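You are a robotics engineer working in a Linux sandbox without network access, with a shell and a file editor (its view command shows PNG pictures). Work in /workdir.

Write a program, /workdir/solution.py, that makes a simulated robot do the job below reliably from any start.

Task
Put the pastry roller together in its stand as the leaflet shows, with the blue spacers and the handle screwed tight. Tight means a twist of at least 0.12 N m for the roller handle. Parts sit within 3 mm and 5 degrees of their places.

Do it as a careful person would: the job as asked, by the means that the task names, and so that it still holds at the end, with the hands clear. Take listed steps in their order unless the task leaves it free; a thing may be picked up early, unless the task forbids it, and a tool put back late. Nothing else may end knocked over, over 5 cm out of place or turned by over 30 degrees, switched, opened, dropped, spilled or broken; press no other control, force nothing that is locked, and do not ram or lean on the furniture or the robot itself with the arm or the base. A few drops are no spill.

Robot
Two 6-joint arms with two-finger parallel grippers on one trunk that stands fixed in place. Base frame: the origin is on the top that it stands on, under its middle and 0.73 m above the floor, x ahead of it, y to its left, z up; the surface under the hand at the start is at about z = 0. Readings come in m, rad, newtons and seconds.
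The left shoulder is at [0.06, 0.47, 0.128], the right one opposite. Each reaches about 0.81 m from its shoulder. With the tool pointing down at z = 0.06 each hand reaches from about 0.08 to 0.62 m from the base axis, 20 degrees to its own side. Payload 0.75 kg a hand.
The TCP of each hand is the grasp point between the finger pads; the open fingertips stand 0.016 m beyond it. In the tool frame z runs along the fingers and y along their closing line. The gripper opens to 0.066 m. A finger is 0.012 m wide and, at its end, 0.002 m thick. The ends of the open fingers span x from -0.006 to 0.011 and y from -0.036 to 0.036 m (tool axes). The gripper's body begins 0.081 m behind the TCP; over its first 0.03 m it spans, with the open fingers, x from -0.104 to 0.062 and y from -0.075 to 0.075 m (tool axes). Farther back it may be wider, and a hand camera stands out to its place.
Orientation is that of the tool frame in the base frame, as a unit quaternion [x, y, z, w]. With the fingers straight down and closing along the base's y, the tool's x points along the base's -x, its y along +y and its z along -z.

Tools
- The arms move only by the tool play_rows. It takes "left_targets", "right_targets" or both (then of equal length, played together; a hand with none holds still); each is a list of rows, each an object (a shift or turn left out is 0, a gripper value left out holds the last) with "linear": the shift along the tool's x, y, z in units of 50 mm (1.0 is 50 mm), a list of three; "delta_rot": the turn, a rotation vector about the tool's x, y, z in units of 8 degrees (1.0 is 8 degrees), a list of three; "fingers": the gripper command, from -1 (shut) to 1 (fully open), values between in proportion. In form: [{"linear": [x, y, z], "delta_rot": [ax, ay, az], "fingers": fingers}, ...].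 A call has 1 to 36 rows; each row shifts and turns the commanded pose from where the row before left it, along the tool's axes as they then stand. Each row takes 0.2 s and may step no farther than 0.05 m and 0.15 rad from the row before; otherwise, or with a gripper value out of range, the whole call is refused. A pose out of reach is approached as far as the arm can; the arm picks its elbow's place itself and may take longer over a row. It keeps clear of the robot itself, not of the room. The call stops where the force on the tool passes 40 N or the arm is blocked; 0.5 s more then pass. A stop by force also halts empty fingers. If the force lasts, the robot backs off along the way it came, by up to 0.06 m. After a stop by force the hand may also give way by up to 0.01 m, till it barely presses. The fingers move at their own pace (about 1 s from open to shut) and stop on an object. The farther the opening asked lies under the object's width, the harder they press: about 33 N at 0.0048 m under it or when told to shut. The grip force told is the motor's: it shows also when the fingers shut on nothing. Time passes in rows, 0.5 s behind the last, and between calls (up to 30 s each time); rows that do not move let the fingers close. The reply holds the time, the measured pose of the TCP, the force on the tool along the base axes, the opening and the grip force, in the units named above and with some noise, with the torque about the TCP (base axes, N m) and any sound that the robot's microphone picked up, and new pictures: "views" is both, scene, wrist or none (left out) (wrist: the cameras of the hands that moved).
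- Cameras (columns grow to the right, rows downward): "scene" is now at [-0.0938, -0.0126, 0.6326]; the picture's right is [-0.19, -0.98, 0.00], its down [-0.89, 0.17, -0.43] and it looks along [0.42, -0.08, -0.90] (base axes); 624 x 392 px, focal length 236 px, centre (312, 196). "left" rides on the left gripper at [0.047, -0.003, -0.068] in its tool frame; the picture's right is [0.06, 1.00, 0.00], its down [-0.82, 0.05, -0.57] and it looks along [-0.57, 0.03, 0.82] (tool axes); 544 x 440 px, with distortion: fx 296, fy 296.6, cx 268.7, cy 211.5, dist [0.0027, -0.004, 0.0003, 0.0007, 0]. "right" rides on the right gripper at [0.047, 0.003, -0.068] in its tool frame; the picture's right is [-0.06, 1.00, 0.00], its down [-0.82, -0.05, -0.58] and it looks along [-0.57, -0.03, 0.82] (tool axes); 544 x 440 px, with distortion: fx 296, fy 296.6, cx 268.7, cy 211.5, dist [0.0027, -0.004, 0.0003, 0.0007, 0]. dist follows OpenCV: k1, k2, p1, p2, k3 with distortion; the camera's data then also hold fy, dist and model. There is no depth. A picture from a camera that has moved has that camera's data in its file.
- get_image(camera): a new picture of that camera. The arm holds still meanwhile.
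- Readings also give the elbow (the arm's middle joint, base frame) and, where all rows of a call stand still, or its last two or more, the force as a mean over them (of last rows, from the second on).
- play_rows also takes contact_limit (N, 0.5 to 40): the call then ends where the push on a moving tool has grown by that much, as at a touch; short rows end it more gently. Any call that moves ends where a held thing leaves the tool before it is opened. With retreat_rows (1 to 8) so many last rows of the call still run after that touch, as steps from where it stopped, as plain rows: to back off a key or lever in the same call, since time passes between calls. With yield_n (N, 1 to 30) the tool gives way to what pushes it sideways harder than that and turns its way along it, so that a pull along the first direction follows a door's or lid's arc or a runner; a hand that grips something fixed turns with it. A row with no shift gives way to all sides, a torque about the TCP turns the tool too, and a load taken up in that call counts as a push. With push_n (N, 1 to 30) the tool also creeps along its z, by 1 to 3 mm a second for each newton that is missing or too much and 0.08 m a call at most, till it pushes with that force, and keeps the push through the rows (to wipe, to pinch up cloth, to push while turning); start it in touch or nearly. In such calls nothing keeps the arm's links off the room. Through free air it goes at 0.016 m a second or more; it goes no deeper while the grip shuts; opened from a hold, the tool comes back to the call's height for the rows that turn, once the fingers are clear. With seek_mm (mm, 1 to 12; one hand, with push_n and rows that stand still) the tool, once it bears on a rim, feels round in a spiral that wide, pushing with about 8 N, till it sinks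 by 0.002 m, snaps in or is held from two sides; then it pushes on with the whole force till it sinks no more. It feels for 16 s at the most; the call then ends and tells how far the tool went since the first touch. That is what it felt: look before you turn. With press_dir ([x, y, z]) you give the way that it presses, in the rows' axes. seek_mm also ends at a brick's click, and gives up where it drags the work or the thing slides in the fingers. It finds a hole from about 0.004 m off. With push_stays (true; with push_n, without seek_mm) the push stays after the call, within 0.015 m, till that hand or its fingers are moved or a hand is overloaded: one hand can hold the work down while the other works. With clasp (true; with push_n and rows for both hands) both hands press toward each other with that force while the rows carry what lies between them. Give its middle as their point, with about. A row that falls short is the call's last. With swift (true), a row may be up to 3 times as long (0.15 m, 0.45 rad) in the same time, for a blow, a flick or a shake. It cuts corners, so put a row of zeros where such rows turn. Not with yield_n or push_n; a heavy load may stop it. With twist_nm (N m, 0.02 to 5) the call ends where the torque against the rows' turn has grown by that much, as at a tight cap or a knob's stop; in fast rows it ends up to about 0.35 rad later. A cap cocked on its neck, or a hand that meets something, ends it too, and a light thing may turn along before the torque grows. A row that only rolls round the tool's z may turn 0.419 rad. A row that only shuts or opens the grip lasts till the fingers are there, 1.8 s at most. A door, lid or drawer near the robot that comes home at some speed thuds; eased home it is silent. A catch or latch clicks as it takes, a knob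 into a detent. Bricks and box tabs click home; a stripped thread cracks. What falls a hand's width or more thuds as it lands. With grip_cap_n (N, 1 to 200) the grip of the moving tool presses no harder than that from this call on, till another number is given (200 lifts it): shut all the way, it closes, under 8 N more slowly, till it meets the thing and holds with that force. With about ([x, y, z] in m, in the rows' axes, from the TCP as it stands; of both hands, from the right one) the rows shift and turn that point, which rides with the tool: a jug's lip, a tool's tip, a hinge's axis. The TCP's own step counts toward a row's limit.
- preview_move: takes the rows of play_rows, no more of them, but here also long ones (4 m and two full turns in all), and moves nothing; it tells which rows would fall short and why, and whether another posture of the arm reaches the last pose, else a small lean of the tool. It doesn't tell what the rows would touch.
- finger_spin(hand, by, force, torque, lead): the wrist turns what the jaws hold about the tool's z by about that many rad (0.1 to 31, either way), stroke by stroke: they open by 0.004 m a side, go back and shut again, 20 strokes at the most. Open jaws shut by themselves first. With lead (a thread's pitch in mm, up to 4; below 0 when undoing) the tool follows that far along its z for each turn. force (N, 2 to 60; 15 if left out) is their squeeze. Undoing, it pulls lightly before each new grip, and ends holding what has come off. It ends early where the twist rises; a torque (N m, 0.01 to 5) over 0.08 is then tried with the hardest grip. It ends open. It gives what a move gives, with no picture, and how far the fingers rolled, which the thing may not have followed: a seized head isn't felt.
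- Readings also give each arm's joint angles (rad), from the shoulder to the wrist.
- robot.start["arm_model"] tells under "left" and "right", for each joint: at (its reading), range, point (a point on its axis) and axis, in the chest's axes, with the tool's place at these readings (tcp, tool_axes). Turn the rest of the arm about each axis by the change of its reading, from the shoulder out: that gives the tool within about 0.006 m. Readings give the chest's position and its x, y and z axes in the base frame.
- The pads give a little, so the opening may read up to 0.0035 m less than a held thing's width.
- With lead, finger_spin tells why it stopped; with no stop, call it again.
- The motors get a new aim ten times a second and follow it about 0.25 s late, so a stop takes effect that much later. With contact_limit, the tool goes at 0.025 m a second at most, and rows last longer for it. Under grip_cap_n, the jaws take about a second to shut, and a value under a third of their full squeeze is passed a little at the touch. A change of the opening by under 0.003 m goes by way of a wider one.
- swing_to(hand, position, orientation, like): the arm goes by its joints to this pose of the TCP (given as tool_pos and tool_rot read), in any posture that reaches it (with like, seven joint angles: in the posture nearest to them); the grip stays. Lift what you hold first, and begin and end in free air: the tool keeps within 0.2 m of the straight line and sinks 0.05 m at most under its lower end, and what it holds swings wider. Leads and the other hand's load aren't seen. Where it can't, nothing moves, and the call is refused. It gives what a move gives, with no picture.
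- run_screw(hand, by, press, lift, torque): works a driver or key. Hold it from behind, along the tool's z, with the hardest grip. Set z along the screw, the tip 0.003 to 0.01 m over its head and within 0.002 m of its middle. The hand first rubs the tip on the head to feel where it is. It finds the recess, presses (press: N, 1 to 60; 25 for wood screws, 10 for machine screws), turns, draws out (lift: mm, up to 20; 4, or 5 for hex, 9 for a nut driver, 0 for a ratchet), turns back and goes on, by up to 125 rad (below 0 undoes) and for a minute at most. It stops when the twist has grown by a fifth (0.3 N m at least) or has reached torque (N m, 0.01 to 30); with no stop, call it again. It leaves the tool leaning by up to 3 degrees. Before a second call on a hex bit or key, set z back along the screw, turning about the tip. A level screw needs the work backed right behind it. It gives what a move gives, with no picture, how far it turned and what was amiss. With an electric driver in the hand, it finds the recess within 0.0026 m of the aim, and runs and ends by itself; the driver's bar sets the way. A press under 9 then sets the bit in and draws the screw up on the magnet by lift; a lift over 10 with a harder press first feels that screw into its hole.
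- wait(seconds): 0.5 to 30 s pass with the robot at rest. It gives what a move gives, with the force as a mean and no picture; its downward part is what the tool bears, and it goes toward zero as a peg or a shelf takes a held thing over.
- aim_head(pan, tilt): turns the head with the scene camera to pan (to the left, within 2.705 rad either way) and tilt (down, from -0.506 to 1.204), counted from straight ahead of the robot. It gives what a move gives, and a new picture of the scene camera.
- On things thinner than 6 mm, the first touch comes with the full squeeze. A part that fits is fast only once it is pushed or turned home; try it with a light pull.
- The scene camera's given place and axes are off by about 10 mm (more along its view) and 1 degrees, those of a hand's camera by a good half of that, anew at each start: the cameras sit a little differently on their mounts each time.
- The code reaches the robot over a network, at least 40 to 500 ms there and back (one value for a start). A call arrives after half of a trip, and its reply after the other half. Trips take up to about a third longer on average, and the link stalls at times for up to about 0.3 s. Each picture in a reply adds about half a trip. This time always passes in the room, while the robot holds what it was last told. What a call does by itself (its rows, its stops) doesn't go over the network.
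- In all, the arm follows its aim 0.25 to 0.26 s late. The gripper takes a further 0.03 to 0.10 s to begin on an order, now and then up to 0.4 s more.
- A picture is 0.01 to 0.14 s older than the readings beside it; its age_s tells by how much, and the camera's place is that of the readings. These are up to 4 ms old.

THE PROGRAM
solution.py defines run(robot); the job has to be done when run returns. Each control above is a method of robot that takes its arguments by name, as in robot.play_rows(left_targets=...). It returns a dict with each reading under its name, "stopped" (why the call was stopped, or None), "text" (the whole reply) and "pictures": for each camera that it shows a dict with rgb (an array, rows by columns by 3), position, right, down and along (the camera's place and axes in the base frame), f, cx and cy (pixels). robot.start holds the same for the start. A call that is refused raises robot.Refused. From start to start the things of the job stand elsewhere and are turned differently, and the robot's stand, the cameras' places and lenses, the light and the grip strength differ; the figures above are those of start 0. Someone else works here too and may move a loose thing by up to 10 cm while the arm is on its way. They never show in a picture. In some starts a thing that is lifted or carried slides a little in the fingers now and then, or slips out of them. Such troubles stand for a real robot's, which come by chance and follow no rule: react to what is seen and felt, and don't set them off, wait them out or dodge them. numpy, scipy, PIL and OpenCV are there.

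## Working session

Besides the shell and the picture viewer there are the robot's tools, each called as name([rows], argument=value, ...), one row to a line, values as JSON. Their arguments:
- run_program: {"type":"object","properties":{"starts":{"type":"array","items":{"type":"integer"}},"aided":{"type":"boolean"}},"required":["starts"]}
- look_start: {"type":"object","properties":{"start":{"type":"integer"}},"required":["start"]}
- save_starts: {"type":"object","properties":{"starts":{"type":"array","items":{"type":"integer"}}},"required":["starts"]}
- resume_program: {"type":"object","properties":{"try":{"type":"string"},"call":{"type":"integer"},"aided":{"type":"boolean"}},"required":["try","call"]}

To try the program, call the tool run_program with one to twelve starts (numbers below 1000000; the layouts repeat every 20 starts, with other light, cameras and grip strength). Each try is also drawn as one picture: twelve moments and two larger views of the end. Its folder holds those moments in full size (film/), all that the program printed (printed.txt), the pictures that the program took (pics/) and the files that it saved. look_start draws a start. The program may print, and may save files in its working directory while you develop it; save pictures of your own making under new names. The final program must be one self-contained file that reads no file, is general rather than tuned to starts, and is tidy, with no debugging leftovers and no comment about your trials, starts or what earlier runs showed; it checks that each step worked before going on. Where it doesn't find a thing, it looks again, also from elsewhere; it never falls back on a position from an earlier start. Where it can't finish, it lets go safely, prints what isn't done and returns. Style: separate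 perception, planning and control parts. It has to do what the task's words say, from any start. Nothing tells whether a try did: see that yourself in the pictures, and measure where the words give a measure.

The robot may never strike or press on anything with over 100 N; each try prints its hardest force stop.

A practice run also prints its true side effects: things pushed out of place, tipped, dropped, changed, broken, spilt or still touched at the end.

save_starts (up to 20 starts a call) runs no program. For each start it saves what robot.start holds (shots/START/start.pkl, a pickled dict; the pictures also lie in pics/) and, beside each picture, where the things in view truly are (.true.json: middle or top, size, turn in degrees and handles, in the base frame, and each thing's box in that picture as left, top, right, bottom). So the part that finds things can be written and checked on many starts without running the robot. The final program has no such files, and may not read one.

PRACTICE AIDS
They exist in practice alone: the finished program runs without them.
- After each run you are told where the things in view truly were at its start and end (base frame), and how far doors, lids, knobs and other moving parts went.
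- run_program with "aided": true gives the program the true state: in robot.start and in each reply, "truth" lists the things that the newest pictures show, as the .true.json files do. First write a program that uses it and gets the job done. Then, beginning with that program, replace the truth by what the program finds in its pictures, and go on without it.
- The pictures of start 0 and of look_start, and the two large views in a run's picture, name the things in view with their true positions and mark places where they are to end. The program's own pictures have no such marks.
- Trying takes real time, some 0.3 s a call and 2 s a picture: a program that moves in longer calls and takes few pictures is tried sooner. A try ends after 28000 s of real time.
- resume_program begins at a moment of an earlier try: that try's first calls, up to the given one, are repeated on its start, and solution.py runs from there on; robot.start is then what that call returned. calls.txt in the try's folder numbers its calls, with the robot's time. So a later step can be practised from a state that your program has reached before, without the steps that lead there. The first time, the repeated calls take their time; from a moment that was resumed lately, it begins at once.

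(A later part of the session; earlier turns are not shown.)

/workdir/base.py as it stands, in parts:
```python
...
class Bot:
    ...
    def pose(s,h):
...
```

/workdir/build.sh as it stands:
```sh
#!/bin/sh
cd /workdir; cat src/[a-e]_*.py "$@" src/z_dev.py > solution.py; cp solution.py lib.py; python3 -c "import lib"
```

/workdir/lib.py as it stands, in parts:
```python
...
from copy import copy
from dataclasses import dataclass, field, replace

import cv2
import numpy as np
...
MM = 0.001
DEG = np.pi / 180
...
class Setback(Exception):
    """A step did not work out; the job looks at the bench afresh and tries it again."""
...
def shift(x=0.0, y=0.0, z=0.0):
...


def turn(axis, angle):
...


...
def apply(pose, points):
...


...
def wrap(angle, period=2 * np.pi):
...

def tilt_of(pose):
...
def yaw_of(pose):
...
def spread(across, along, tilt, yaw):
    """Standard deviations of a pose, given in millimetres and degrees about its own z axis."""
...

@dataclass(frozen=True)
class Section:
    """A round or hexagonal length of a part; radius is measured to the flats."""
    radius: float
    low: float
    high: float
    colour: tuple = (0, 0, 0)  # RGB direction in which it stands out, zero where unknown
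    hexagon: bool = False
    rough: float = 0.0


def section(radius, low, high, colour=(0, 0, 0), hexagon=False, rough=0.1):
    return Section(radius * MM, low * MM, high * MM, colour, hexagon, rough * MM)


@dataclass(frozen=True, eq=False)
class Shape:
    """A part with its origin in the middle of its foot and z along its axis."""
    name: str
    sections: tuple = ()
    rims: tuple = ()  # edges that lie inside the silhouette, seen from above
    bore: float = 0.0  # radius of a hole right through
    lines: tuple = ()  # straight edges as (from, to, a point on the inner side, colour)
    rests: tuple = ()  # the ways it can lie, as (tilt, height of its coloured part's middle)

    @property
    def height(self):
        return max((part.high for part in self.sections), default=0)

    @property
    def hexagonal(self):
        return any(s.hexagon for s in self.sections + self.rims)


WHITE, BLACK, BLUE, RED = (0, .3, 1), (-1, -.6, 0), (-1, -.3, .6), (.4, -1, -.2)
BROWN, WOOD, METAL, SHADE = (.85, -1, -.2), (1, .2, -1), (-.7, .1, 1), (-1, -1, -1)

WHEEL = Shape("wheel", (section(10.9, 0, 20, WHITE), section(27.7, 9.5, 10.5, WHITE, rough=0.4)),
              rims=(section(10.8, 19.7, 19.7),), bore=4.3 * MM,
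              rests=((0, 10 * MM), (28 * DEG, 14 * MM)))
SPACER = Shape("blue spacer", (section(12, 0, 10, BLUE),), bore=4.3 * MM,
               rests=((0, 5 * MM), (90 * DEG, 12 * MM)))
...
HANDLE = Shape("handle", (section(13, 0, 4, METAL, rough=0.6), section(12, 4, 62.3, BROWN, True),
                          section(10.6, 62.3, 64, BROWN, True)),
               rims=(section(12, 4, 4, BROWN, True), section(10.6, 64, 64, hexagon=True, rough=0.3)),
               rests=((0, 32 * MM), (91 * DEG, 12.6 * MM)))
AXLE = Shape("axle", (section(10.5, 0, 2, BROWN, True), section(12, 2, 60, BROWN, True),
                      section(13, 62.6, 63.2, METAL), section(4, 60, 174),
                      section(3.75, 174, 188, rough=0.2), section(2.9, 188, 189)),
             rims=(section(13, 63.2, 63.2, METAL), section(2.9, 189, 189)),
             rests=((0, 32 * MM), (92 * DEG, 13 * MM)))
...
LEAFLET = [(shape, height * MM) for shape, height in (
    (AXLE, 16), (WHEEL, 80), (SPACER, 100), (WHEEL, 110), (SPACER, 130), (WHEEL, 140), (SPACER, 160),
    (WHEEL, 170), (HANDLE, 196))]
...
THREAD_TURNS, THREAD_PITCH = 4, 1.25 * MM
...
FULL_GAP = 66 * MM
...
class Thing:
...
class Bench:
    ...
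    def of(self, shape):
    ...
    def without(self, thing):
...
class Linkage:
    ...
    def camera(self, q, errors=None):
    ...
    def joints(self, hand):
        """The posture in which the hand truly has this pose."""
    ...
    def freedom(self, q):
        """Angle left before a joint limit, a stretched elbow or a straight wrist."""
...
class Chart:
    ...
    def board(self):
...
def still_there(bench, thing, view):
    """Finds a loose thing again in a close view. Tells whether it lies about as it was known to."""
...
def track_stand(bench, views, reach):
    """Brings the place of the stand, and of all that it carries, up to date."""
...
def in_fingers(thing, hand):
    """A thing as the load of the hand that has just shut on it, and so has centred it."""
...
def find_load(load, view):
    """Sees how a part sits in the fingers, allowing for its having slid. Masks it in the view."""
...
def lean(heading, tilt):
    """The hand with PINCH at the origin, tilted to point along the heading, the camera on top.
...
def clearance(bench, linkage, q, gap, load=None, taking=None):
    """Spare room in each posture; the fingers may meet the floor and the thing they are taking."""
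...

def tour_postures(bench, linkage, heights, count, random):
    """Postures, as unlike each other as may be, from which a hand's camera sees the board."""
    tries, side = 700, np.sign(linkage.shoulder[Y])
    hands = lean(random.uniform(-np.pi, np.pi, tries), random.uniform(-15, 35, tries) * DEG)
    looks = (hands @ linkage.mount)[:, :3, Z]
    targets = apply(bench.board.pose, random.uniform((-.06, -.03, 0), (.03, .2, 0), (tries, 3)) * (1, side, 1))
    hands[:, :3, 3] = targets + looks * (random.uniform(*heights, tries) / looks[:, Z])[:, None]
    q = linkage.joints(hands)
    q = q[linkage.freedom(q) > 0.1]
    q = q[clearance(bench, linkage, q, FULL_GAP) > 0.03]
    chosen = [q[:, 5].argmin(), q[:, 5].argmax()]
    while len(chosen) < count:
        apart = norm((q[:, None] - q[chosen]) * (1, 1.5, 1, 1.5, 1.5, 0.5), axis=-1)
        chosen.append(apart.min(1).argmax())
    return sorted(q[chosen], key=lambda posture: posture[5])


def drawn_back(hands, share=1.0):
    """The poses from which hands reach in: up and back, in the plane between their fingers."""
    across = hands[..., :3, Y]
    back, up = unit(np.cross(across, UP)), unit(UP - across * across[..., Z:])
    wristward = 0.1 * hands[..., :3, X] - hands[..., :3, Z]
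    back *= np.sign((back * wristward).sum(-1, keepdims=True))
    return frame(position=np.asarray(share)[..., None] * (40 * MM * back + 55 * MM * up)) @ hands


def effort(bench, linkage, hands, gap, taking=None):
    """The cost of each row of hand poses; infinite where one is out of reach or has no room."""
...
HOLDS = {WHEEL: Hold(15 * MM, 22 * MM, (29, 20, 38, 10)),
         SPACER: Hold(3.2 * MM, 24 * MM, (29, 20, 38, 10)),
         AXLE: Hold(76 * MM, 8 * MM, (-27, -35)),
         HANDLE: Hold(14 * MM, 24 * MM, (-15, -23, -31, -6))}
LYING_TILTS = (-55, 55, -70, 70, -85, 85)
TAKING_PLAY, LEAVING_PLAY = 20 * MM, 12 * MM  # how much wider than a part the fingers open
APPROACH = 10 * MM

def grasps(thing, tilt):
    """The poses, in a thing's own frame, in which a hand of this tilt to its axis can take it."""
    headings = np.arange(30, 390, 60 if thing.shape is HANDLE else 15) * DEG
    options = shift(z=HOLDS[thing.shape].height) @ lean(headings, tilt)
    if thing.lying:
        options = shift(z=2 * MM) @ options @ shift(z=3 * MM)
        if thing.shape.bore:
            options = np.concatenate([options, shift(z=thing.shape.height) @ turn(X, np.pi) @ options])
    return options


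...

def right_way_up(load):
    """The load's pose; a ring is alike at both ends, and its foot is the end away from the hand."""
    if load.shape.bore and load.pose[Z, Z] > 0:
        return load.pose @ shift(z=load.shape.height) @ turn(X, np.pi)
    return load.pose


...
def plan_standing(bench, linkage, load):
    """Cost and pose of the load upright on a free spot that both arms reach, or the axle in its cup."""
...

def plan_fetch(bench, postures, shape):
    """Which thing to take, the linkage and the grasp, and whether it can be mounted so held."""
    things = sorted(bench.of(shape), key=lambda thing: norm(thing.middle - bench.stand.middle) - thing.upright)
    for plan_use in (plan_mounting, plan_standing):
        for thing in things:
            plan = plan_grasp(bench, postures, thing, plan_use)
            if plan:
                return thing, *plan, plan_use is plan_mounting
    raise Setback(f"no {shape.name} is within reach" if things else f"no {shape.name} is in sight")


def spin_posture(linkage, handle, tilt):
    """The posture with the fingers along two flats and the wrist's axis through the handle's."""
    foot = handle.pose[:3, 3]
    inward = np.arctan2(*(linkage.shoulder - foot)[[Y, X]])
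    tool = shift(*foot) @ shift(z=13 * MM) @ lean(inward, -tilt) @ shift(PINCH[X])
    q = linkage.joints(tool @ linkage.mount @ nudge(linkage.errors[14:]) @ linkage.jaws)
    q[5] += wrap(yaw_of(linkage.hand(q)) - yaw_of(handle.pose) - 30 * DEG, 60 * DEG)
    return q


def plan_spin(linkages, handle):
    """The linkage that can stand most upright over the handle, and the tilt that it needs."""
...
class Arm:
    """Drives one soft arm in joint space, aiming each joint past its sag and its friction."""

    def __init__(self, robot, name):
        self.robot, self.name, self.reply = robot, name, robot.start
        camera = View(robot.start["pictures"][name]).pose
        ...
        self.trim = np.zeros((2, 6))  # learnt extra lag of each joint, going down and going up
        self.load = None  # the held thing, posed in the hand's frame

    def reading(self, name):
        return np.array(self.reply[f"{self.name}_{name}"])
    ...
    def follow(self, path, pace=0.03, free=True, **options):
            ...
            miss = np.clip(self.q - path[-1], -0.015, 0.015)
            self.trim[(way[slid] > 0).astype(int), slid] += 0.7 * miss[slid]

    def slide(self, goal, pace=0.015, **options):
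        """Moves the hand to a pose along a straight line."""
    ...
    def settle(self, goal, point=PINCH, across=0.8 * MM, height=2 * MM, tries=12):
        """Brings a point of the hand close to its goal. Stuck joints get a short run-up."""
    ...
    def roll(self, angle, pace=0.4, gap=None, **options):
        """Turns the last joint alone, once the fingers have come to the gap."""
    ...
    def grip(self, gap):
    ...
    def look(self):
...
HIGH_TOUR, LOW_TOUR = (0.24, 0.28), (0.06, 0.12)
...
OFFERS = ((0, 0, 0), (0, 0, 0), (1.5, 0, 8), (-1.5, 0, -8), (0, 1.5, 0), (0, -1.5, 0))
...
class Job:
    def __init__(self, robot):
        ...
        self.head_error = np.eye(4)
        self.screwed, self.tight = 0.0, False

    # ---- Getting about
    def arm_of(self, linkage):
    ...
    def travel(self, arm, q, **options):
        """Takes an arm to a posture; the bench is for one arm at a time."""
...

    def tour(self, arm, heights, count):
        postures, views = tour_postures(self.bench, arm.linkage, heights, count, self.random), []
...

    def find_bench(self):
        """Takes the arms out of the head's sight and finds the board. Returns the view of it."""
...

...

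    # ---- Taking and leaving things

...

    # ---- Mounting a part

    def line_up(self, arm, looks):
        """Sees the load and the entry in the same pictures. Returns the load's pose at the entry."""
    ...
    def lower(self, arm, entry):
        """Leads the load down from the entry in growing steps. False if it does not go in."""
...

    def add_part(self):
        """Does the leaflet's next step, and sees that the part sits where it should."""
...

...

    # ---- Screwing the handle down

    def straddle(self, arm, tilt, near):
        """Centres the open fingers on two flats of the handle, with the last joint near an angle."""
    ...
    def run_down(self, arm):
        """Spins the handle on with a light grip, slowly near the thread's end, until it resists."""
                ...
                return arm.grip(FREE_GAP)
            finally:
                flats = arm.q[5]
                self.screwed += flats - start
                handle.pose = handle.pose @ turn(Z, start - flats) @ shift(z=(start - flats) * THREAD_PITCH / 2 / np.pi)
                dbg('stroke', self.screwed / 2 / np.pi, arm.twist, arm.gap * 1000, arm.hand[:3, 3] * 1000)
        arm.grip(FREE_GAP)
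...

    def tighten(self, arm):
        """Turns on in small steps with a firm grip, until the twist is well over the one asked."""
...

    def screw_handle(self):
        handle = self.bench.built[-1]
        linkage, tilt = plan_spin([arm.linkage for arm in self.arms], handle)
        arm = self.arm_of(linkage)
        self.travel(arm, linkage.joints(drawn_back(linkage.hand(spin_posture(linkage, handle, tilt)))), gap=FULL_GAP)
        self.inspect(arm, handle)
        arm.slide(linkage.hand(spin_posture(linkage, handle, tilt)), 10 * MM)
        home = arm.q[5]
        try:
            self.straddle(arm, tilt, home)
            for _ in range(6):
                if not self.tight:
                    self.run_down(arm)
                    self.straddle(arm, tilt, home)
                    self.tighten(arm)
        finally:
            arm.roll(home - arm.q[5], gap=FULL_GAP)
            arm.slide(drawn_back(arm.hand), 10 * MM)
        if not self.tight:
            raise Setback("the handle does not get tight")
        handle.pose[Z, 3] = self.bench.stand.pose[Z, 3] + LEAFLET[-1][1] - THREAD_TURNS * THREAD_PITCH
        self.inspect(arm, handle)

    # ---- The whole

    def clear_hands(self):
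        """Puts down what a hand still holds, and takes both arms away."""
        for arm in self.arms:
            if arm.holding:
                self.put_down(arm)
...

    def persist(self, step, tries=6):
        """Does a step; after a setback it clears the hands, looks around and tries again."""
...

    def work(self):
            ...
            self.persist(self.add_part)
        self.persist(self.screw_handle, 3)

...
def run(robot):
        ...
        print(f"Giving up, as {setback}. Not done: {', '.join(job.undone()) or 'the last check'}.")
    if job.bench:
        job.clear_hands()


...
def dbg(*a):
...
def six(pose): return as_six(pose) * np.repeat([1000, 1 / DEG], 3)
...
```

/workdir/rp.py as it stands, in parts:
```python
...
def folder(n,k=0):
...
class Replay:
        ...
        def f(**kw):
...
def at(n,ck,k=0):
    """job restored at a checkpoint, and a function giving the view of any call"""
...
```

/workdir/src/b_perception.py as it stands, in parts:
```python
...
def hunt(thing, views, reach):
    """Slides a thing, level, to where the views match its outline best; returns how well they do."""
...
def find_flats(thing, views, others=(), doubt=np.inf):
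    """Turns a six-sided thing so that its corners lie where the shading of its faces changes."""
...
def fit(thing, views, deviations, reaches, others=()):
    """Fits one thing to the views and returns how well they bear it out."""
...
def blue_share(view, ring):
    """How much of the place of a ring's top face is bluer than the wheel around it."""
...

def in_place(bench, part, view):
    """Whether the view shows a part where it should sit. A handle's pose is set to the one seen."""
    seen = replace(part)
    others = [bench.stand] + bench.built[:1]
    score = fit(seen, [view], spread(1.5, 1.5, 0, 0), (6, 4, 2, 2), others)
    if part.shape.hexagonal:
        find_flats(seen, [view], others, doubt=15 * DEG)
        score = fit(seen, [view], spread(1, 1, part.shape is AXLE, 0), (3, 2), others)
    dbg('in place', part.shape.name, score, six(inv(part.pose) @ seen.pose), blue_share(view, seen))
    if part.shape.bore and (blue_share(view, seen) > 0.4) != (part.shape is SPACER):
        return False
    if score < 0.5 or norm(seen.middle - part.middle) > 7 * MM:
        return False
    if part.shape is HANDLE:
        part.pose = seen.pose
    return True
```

View /workdir/v/m.png

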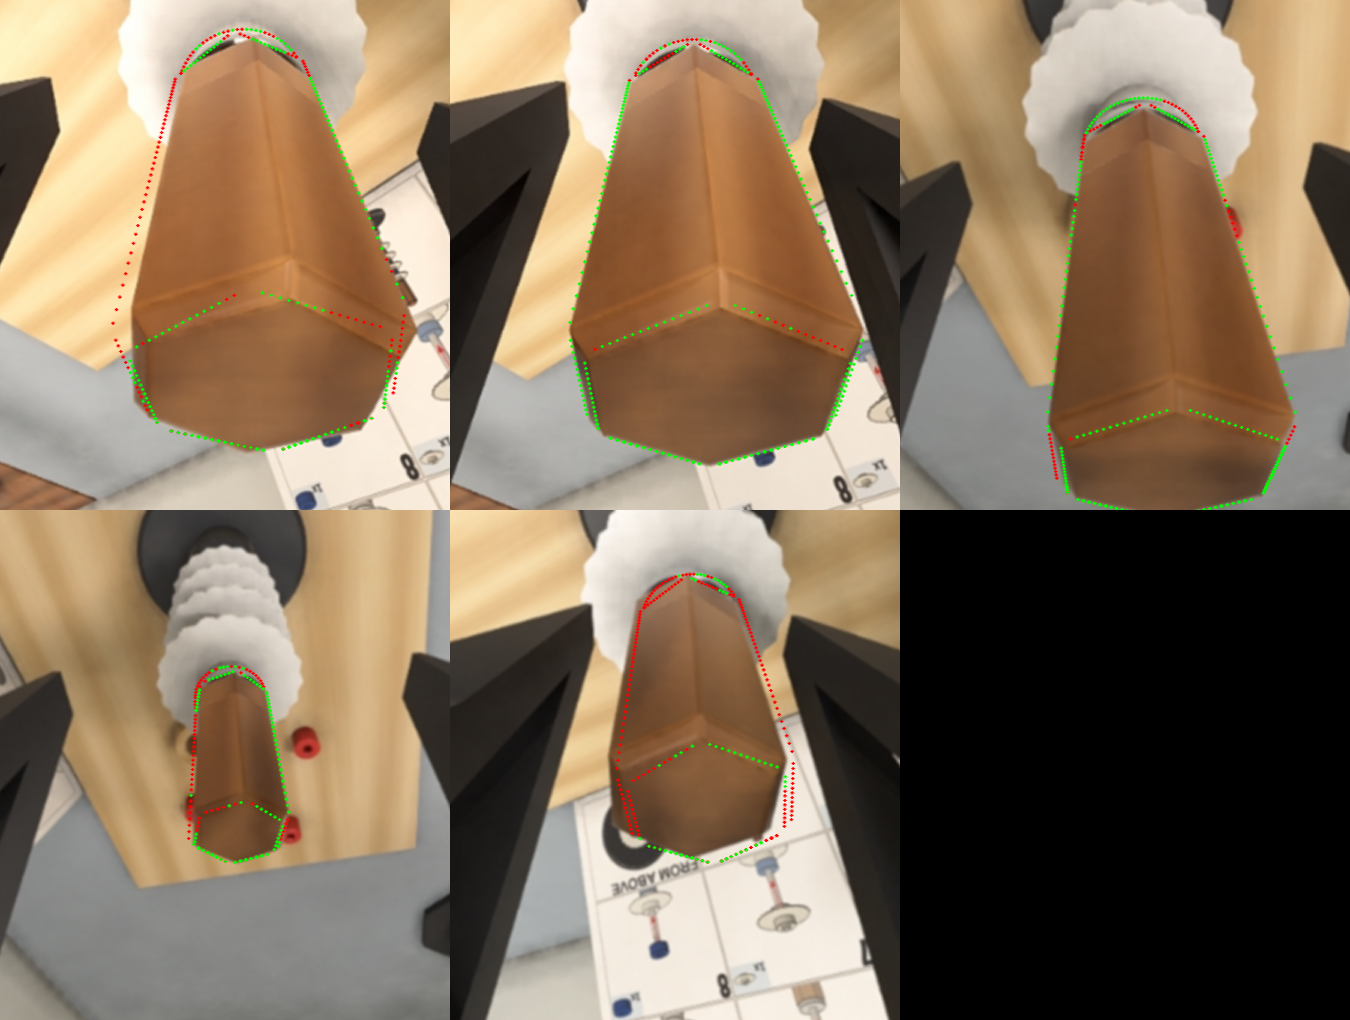

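```bash
cd /workdir && cp -r src src_v2 && python3 - <<'E'
import re
def sub(f,a,b):
    s=open(f).read();assert s.count(a)==1,(f,a,s.count(a));open(f,'w').write(s.replace(a,b))
P='src/b_perception.py'
s=open(P).read();i=s.index('def in_place(')
open(P,'w').write(s[:i]+'''def in_place(bench, part, view):
    """Whether the view shows a part where it should sit. A handle's pose is set to the one seen."""
    seen, others = replace(part), [bench.stand] + bench.built[:1]
    hunt(seen, [view], 3 * MM)
    score = fit(seen, [view], spread(1.5, 1.5, 0, 0), (6, 4, 2, 2), others)
    for _ in range(2 * part.shape.hexagonal):
        find_flats(seen, [view], others, doubt=20 * DEG)
        score = fit(seen, [view], spread(1, 1, 0.7, 3), (8, 4, 2, 2), others)
    dbg('in place', part.shape.name, score, six(inv(part.pose) @ seen.pose), blue_share(view, seen))
    if part.shape.bore and (blue_share(view, seen) > 0.3) != (part.shape is SPACER):
        return False
    if score < (0.7 if part.shape is WHEEL else 0.5) or norm(seen.middle - part.middle) > 7 * MM:
        return False
    if part.shape is HANDLE:
        part.pose = shift(*seen.pose[:3, 3]) @ turn(Z, yaw_of(seen.pose))
    return True


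''')
E
./build.sh; cat > o17.py <<'E'
from rp import *
import re
ims=[]
for n,k in [(19,29),(19,34),(19,24),(18,20),(18,21),(18,22)]:
    cks=sorted(int(f.split('_')[-1][:-4]) for f in glob.glob(folder(n,k)+'/ck_*.pkl'))
    cs=[int(x) for x in re.findall(r'\[(\d+)\] in place handle',open(folder(n,k)+'/dbg.txt').read())]
    job,view,log=at(n,cks[-2],k)
    b=job.bench;h=b.built[-1];p0=h.pose.copy()
    for c in cs:
        v=view(c)
        t=[t for t in log[c][2]['truth'] if 'handle' in t['name']][0]
        h.pose=shift(*p0[:2,3],t['centre'][2]-.032)@turn(Z,(t['yaw']+30+10)*DEG)
        in_place(b,h,v);print('   yaw err',round(wrap(yaw_of(h.pose)/DEG-t['yaw']-30,60),1))
E
python3 o17.py | paste - - | cut -c1-120
```

```text
[378] in place handle 0.85 [ 0.39  0.21 -0.31 -0.4   0.44 20.8 ] 0.00	   yaw err -29.2
[378] in place handle 0.75 [ 0.56  0.52 -0.73  0.46  0.08 19.76] 0.00	   yaw err 29.8
[378] in place handle 0.83 [ 0.06  1.64 -0.13  1.02  0.53 20.1 ] 0.00	   yaw err -29.9
[378] in place handle 0.48 [-0.12  0.71  0.23  0.29  0.2   0.22] 0.00	   yaw err 10.0
[378] in place handle 0.74 [ 0.48  1.22 -0.18  0.55  0.33 21.86] 0.00	   yaw err -28.1
[289] in place handle 0.86 [-0.06 -0.31  0.14  0.75  0.26 20.29] 0.00	   yaw err -29.7
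[289] in place handle 0.71 [-0.12 -0.44 -0.83  0.78  0.24 19.65] 0.00	   yaw err 29.7
[289] in place handle 0.86 [ 0.02 -0.02 -0.04  0.76  0.11 19.95] 0.00	   yaw err 29.9
[289] in place handle 0.84 [ 0.15  0.15 -0.06  0.87 -0.08 20.56] 0.00	   yaw err -29.4
[289] in place handle 0.67 [ 0.14 -0.31 -0.19  0.13  0.28 19.32] 0.00	   yaw err 29.3
[295] in place handle 0.84 [ 0.53 -0.03 -0.62  0.37 -0.19 19.88] 0.00	   yaw err 29.9
[295] in place handle 0.78 [ 1.9  -0.69 -0.12 -0.69  0.18 20.21] 0.00	   yaw err -29.8
[295] in place handle 0.80 [ 2.09 -0.73  0.17 -0.94 -0.25 20.21] 0.00	   yaw err -29.8
[295] in place handle 0.76 [ 2.79 -1.47  0.33 -1.   -0.3  19.45] 0.00	   yaw err 29.4
[295] in place handle 0.72 [ 2.27 -0.71  0.15 -0.68 -0.14 19.55] 0.00	   yaw err 29.5
[323] in place handle 0.85 [ 0.59  0.53 -0.86 -0.52  0.54 23.58] 0.00	   yaw err -26.4
[323] in place handle 0.84 [ 1.47 -0.22 -0.21 -0.08 -0.24 20.69] 0.00	   yaw err -29.3
[323] in place handle 0.87 [ 1.83  0.16  0.19  0.28 -0.2  19.64] 0.00	   yaw err 29.6
[323] in place handle 0.53 [ 0.7   0.01 -0.26  0.56  0.52  0.86] 0.00	   yaw err 10.9
[323] in place handle 0.84 [ 1.44  0.05  0.31 -0.05 -0.16 20.51] 0.00	   yaw err -29.5
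[381] in place handle 0.84 [-0.46  0.3  -0.08 -0.16  0.29 19.47] 0.00	   yaw err 29.5
[381] in place handle 0.83 [-1.4  -0.41 -0.54 -0.26  0.92 18.28] 0.00	   yaw err 28.3
[381] in place handle 0.81 [-1.65 -0.43  0.24 -0.03  1.03 20.18] 0.00	   yaw err -29.8
[381] in place handle 0.73 [-1.5  -0.27  0.19 -0.78  0.06 19.23] 0.00	   yaw err 29.2
[381] in place handle 0.84 [-1.54 -0.36 -0.1  -0.29  0.62 18.2 ] 0.00	   yaw err 28.2
[295] in place handle 0.91 [ 0.   -0.21 -0.19  0.36  0.03 20.86] 0.00	   yaw err -29.1
[295] in place handle 0.78 [ 0.39 -1.03  0.17 -0.09 -0.51 19.54] 0.00	   yaw err 29.5
[295] in place handle 0.80 [ 0.82 -1.04  0.33 -0.01 -0.82 20.46] 0.00	   yaw err -29.5
[295] in place handle 0.82 [ 1.25 -0.65  0.23 -0.2  -1.11 20.43] 0.00	   yaw err -29.6
[295] in place handle 0.79 [ 0.56 -0.88  0.09 -0.25 -0.66 19.21] 0.00	   yaw err 29.2
```

```bash
cd /workdir && cat > ed.py <<'E'
A,P,L,C,J=['src/'+n+'.py' for n in ('a_geometry','b_perception','c_planning','d_control','e_job')]
def sub(f,a,b):
    s=open(f).read();assert s.count(a)==1,(f,a,s.count(a));open(f,'w').write(s.replace(a,b))
def between(f,a,b,new):
    s=open(f).read();assert s.count(a)==1,(f,a,s.count(a));i=s.index(a);j=s.index(b,i+1) if b else len(s)
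    open(f,'w').write(s[:i]+new+s[j:])
E
python3 - <<'E'
from ed import *
between(P,'def in_place(',"    dbg('in place'",'''def in_place(bench, part, view):
    """Whether the view shows a part where it should sit. A handle's pose is set to the one seen."""
    others, fits = [bench.stand] + bench.built[:1], []
    for yaw in (0, -20, 20) if part.shape.hexagonal else (0,):
        seen = Thing(part.shape, part.pose @ turn(Z, yaw * DEG))
        hunt(seen, [view], 3 * MM)
        score = fit(seen, [view], spread(1.5, 1.5, 0, 0), (6, 4, 2, 2), others)
        if part.shape.hexagonal:
            find_flats(seen, [view], others, doubt=20 * DEG)
            score = fit(seen, [view], spread(1, 1, 0.7, 3), (8, 4, 2, 2), others)
        fits.append((score, seen))
    score, seen = max(fits, key=first)
''')
sub(A,"from dataclasses import dataclass, field, replace\n","from dataclasses import dataclass, field, replace\nfrom itertools import product\n")
between(L,'def tour_postures(','def drawn_back(','''def tour_postures(bench, linkage, heights, count, random, target=None):
    """Postures, as unlike as may be, from which a hand's camera sees a target, or else the board."""
    tries, side = 700, np.sign(linkage.shoulder[Y])
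    hands = lean(random.uniform(-np.pi, np.pi, tries), random.uniform(-15, 35, tries) * DEG)
    looks = (hands @ linkage.mount)[:, :3, Z]
    if target is None:
        spots = random.uniform((-0.06, -0.03, 0), (0.03, 0.2, 0), (tries, 3)) * (1, side, 1)
        target = apply(bench.board.pose, spots)
    hands[:, :3, 3] = target + looks * (random.uniform(*heights, tries) / looks[:, Z])[:, None]
    q = linkage.joints(hands)
    q = q[(linkage.freedom(q) > 0.1) & (clearance(bench, linkage, q, FULL_GAP) > 0.03)]
    if len(q) < count:
        raise Setback("the hand has nowhere to look from")
    chosen = [q[:, 5].argmin(), q[:, 5].argmax()]
    while len(chosen) < count:
        apart = norm((q[:, None] - q[chosen]) * (1, 1.5, 1, 1.5, 1.5, 0.5), axis=-1)
        chosen.append(apart.min(1).argmax())
    return sorted(q[chosen], key=lambda posture: posture[5])


''')
between(L,'def grasps(','def right_way_up(','''@dataclass
class Grasp:
    thing: Thing
    linkage: Linkage
    pose: np.ndarray  # of the hand, in the thing's frame
    gap: float
    final: bool  # whether the thing can be mounted as it is then held

    @property
    def hand(self):
        return self.thing.pose @ self.pose


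def hands_on(thing, tilt):
    """The poses, in a thing's own frame, in which a hand of this tilt to its axis can take it."""
    headings = np.arange(30, 390, 60 if thing.shape is HANDLE else 15) * DEG
    poses = shift(z=HOLDS[thing.shape].height) @ lean(headings, tilt)
    if thing.lying:
        poses = shift(z=2 * MM) @ poses @ shift(z=3 * MM)
        if thing.shape.bore:
            poses = np.concatenate([poses, shift(z=thing.shape.height) @ turn(X, np.pi) @ poses])
    return poses


def plan_grasp(bench, postures, thing, play, final):
    """The grasp that suits both taking a thing and mounting it, or else standing it up; or None.

    postures tells for each linkage how it stands now.
    """
    best, hold = (np.inf, None), HOLDS[thing.shape]
    gap, plan_use = hold.width + play, plan_mounting if final else plan_standing
    for rank, tilt in enumerate(LYING_TILTS if thing.lying else hold.tilts):
        poses = hands_on(thing, tilt * DEG)
        hands = drawn_back(thing.pose @ poses[:, None], (0, 0.2, 0.5, 1))
        for linkage, q in postures.items():
            costs = 0.6 * rank + effort(bench, linkage, hands, gap, thing)
            costs += 0.25 * np.sqrt(np.abs(linkage.joints(hands[:, -1]) - q).max(1))
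            for i in np.argsort(costs)[:4 if thing.shape is AXLE else 1]:
                if costs[i] < best[0]:
                    load = Thing(thing.shape, inv(poses[i]))
                    cost = costs[i] + plan_use(bench.without(thing), linkage, load)[0]
                    best = min(best, (cost, Grasp(thing, linkage, poses[i], gap, final)), key=first)
    return best[1]


''')
between(L,'def plan_fetch(','def spin_posture(','''def plan_fetch(bench, postures, shape):
    """A grasp for one of the loose things of this shape, by choice an upright one near the stand."""
    things = bench.of(shape)
    things.sort(key=lambda thing: (not thing.upright, norm(thing.middle - bench.stand.middle)))
    for final, play, thing in product((True, False), TAKING_PLAYS, things):
        grasp = plan_grasp(bench, postures, thing, play, final)
        if grasp:
            return grasp
    raise Setback(f"no {shape.name} is within reach" if things else f"no {shape.name} is in sight")


''')
sub(L,"TAKING_PLAY, LEAVING_PLAY = 20 * MM, 12 * MM  # how much wider than a part the fingers open","# How much wider than a part the fingers open: to take it, with and without room, and to leave it.\nTAKING_PLAYS, LEAVING_PLAY = (20 * MM, 11 * MM), 12 * MM")
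sub(C,"            self.trim[(way[slid] > 0).astype(int), slid] += 0.7 * miss[slid]\n","            self.trim[(way[slid] > 0).astype(int), slid] += 0.7 * miss[slid]\n            self.trim = np.clip(self.trim, -self.MOST_TRIM, self.MOST_TRIM)\n")
sub(C,'''its sag and its friction."""
''','''its sag and its friction."""
    MOST_TRIM = np.array([15, 20, 30, 15, 15, 15]) / 1000
''')
sub(J,'''        self.screwed, self.tight = 0.0, False
''','''        self.offered = False  # whether the next part may already be in the stand
        self.screwed, self.tight = 0.0, False
''')
between(J,'    def tour(self','    def find_bench(','''    def tour(self, arm, heights, count, target=None):
        postures = tour_postures(self.bench, arm.linkage, heights, count, self.random, target)
        views = []
        for q in postures[::-1 if arm.q[5] > 0 else 1]:
            self.travel(arm, q, gap=FULL_GAP, margin=25 * MM)
            views.append(arm.look())
        return views

''')
between(J,'    # ---- Taking and leaving things','    # ---- Mounting a part','''    def sits(self, part, arm=None):
        """Whether a part is in its place, as seen by an arm that is there, or else from around it."""
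        bench = self.bench
        if arm and in_place(bench, part, arm.look()):
            return True
        arm = min(self.arms, key=lambda arm: norm(arm.linkage.shoulder - part.middle))
        views, stood = self.tour(arm, LOW_TOUR, 3, part.middle), bench.stand.pose
        track_stand(bench, views, 20 * MM)
        part.pose = bench.stand.pose @ inv(stood) @ part.pose if part not in bench.built else part.pose
        return any(in_place(bench, part, view) for view in views)

    # ---- Taking and leaving things

    def reach_for(self, arm, grasp):
        """Brings the open fingers round a thing. False if it turns out to lie otherwise than known."""
        self.travel(arm, arm.linkage.joints(drawn_back(grasp.hand)), gap=grasp.gap)
        if not still_there(self.bench, grasp.thing, arm.look()):
            return False
        arm.slide(drawn_back(grasp.hand, 0.06), 10 * MM)
        if not still_there(self.bench, grasp.thing, arm.look()):
            arm.slide(drawn_back(arm.hand))
            return False
        arm.settle(grasp.hand, across=1.2 * MM, height=MM)
        return True

    def take(self, arm, thing):
        arm.grip(0)
        arm.load, arm.took_at = in_fingers(thing, arm.hand), arm.hand
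        dbg('gap', arm.gap * 1000, arm.reading('grip_force'))
        if not arm.holding:
            self.let_go(arm)
            raise Setback(f"the fingers did not get the {thing.shape.name}")
        self.bench.loose.remove(thing)
        arm.slide(shift(z=45 * MM) @ arm.hand, 10 * MM)
        find_load(arm.load, arm.look())

    def let_go(self, arm):
        gap, arm.load = max(arm.gap, HOLDS[arm.load.shape].width) + LEAVING_PLAY, None
        arm.grip(gap)
        arm.slide(drawn_back(arm.hand), 12 * MM)

    def put_down(self, arm):
        """Stands the load on a free spot, or if it is held wrongly for that, lays it back."""
        load = arm.load
        cost, place = plan_standing(self.bench, arm.linkage, load)
        hand = place @ inv(load.pose) if np.isfinite(cost) else arm.took_at
        self.travel(arm, arm.linkage.joints(shift(z=45 * MM) @ hand))
        with suppress(Stopped):
            arm.slide(shift(z=-2 * MM) @ hand, 6 * MM, free=False)
        self.bench.loose.append(Thing(load.shape, hand @ load.pose))
        self.let_go(arm)

    def fetch(self, shape):
        """Picks up a part for mounting. One that lies badly for that is first stood up elsewhere."""
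        for _ in range(8):
            grasp = plan_fetch(self.bench, {arm.linkage: arm.q for arm in self.arms}, shape)
            arm = self.arm_of(grasp.linkage)
            dbg('fetch', shape.name, arm.name, grasp.final, grasp.thing.middle * 1000, tilt_of(grasp.thing.pose) / DEG, 'tilt', np.arctan2(grasp.pose[Z, X], -grasp.pose[Z, Z]) / DEG, grasp.gap * 1000, arm.linkage.joints(grasp.hand))
            if self.reach_for(arm, grasp):
                self.take(arm, grasp.thing)
                if grasp.final:
                    return arm
                self.put_down(arm)
        raise Setback(f"the {shape.name} could not be taken")

''')
between(J,'    def add_part(','    # ---- Screwing','''    def mount(self, arm):
        """Offers the load to its entry until it goes in, and leaves it there."""
        for attempt, (x, y, angle) in enumerate(OFFERS):
            entry = self.line_up(arm, 2 if attempt or arm.load.shape is HANDLE else 1)
            self.offered = True
            if self.lower(arm, entry @ shift(x * MM, y * MM) @ turn(Z, angle * DEG)):
                return self.let_go(arm)
        raise Setback(f"the {arm.load.shape.name} does not go into its place")

    def add_part(self):
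        """Does the leaflet's next step, and sees that the part sits where it should."""
        bench = self.bench
        part = Thing(LEAFLET[len(bench.built)][0], bench.seat)
        self.offered = self.offered and self.sits(part)
        if not self.offered:
            arm = self.fetch(part.shape)
            self.mount(arm)
            part.pose = bench.seat
            if not self.sits(part, arm):
                raise Setback(f"the {part.shape.name} is not in its place")
        bench.built.append(part)
        self.offered = False

''')
between(J,'    def screw_handle(','    # ---- The whole','''    def screw_handle(self):
        handle = self.bench.built[-1]
        linkage, tilt = plan_spin([arm.linkage for arm in self.arms], handle)
        arm = self.arm_of(linkage)
        above = drawn_back(linkage.hand(spin_posture(linkage, handle, tilt)))
        self.travel(arm, linkage.joints(above), gap=FULL_GAP)
        if not in_place(self.bench, handle, arm.look()):
            if not self.sits(handle):
                raise Setback("the handle is not in its place")
            self.travel(arm, linkage.joints(above))
        arm.slide(linkage.hand(spin_posture(linkage, handle, tilt)), 10 * MM)
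        home = arm.q[5]
        try:
            self.straddle(arm, tilt, home)
            for _ in range(6):
                if not self.tight:
                    self.run_down(arm)
                    self.straddle(arm, tilt, home)
                    self.tighten(arm)
        finally:
            arm.roll(home - arm.q[5], gap=FULL_GAP)
            arm.slide(drawn_back(arm.hand), 10 * MM)
        if not self.tight:
            raise Setback("the handle does not get tight")
        handle.pose[Z, 3] = self.bench.stand.pose[Z, 3] + LEAFLET[-1][1] - THREAD_TURNS * THREAD_PITCH
        if not self.sits(handle, arm):
            raise Setback("the handle is not in its place")

''')
sub(J,"    def persist(self, step, tries=6):","    def persist(self, step, tries=8):")
sub(J,'''    if job.bench:
        job.clear_hands()
''','''    finally:
        if job.bench:
            with suppress(Setback, robot.Refused):
                job.persist(job.clear_hands, 3)
''')
sub(C,"        self.load = None  # the held thing, posed in the hand's frame\n","        self.load = None  # the held thing, posed in the hand's frame\n        self.took_at = None  # the hand's pose as it took that\n")
E
./build.sh; python3 o17.py | paste - - | cut -c1-120 | awk '$5<0.7'
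```

```text
[289] in place handle 0.67 [ 0.05  0.03 -0.13  0.52  0.35 19.91] 0.00	   yaw err 29.9
```

```bash
cd /workdir && python3 - <<'E'
from ed import *
between(J,'    def sits(','    # ---- Taking','''    def sits(self, part, arm=None):
        """Whether a part is in its place, as seen by an arm that is there, or else from around it."""
        bench = self.bench
        if arm and in_place(bench, part, arm.look()):
            return True
        arm = min(self.arms, key=lambda arm: norm(arm.linkage.shoulder - part.middle))
        views, seat = self.tour(arm, LOW_TOUR, 3, part.middle), inv(bench.stand.pose) @ part.pose
        track_stand(bench, views, 20 * MM)
        part.pose = bench.stand.pose @ seat
        return any(in_place(bench, part, view) for view in views)

''')
between(J,'    def screw_handle(','    # ---- The whole','''    def confirm_handle(self, arm):
        if not self.sits(self.bench.built[-1], arm):
            self.bench.built.pop()
            self.offered, self.screwed, self.tight = True, 0.0, False
            raise Setback("the handle is not in its place")

    def screw_handle(self):
        bench = self.bench
        if len(bench.built) < len(LEAFLET):
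            self.add_part()
        handle = bench.built[-1]
        linkage, tilt = plan_spin([arm.linkage for arm in self.arms], handle)
        arm = self.arm_of(linkage)
        end = bench.stand.pose[Z, 3] + LEAFLET[-1][1] - THREAD_TURNS * THREAD_PITCH

        def astride():
            return linkage.hand(spin_posture(linkage, handle, tilt))

        self.travel(arm, linkage.joints(drawn_back(astride())), gap=FULL_GAP)
        self.confirm_handle(arm)
        self.travel(arm, linkage.joints(drawn_back(astride())))
        arm.slide(astride(), 10 * MM)
        home = arm.q[5]
        try:
            self.straddle(arm, tilt, home)
            for _ in range(8):
                if self.tight:
                    break
                self.run_down(arm)
                self.straddle(arm, tilt, home)
                if self.screwed > (THREAD_TURNS - 0.25) * 2 * np.pi or handle.pose[Z, 3] < end + 2 * MM:
                    self.tighten(arm)
        finally:
            arm.roll(home - arm.q[5], gap=FULL_GAP)
            arm.slide(drawn_back(arm.hand), 10 * MM)
        self.confirm_handle(arm)
        if not self.tight:
            raise Setback("the handle does not get tight")

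''')
sub(J,"self.persist(self.screw_handle, 3)","self.persist(self.screw_handle, 4)")
E
./build.sh; cat > o15.py <<'E'
from rp import *
job,view,log=at(19,250,39)
b=job.bench
g=plan_fetch(b,{a.linkage:a.q for a in job.arms},HANDLE);print(g.hand,g.gap,g.final,g.pose)
for a in job.arms:
    for z in (.05,.1,.19,.24):
        q=tour_postures(b,a.linkage,LOW_TOUR,3,job.random,np.r_[b.stand.pose[:2,3],z]);print(a.name,z,[round(180-tilt_of(a.linkage.camera(x))/DEG) for x in q])
E
python3 o15.py
```

```text
[[ 0.83 -0.07  0.56  0.1 ]
 [ 0.23 -0.86 -0.45 -0.2 ]
 [ 0.51  0.5  -0.7   0.02]
 [ 0.    0.    0.    1.  ]] 0.035 True [[-0.5  -0.5   0.71 -0.01]
 [-0.29  0.87  0.41 -0.01]
 [-0.82  0.   -0.57  0.02]
 [ 0.    0.    0.    1.  ]]
left 0.05 [47, 50, 50]
left 0.1 [46, 49, 50]
left 0.19 [4, 41, 8]
left 0.24 [3, 49, 49]
right 0.05 [39, 47, 37]
right 0.1 [27, 49, 31]
right 0.19 [15, 47, 16]
right 0.24 [13, 49, 14]
```

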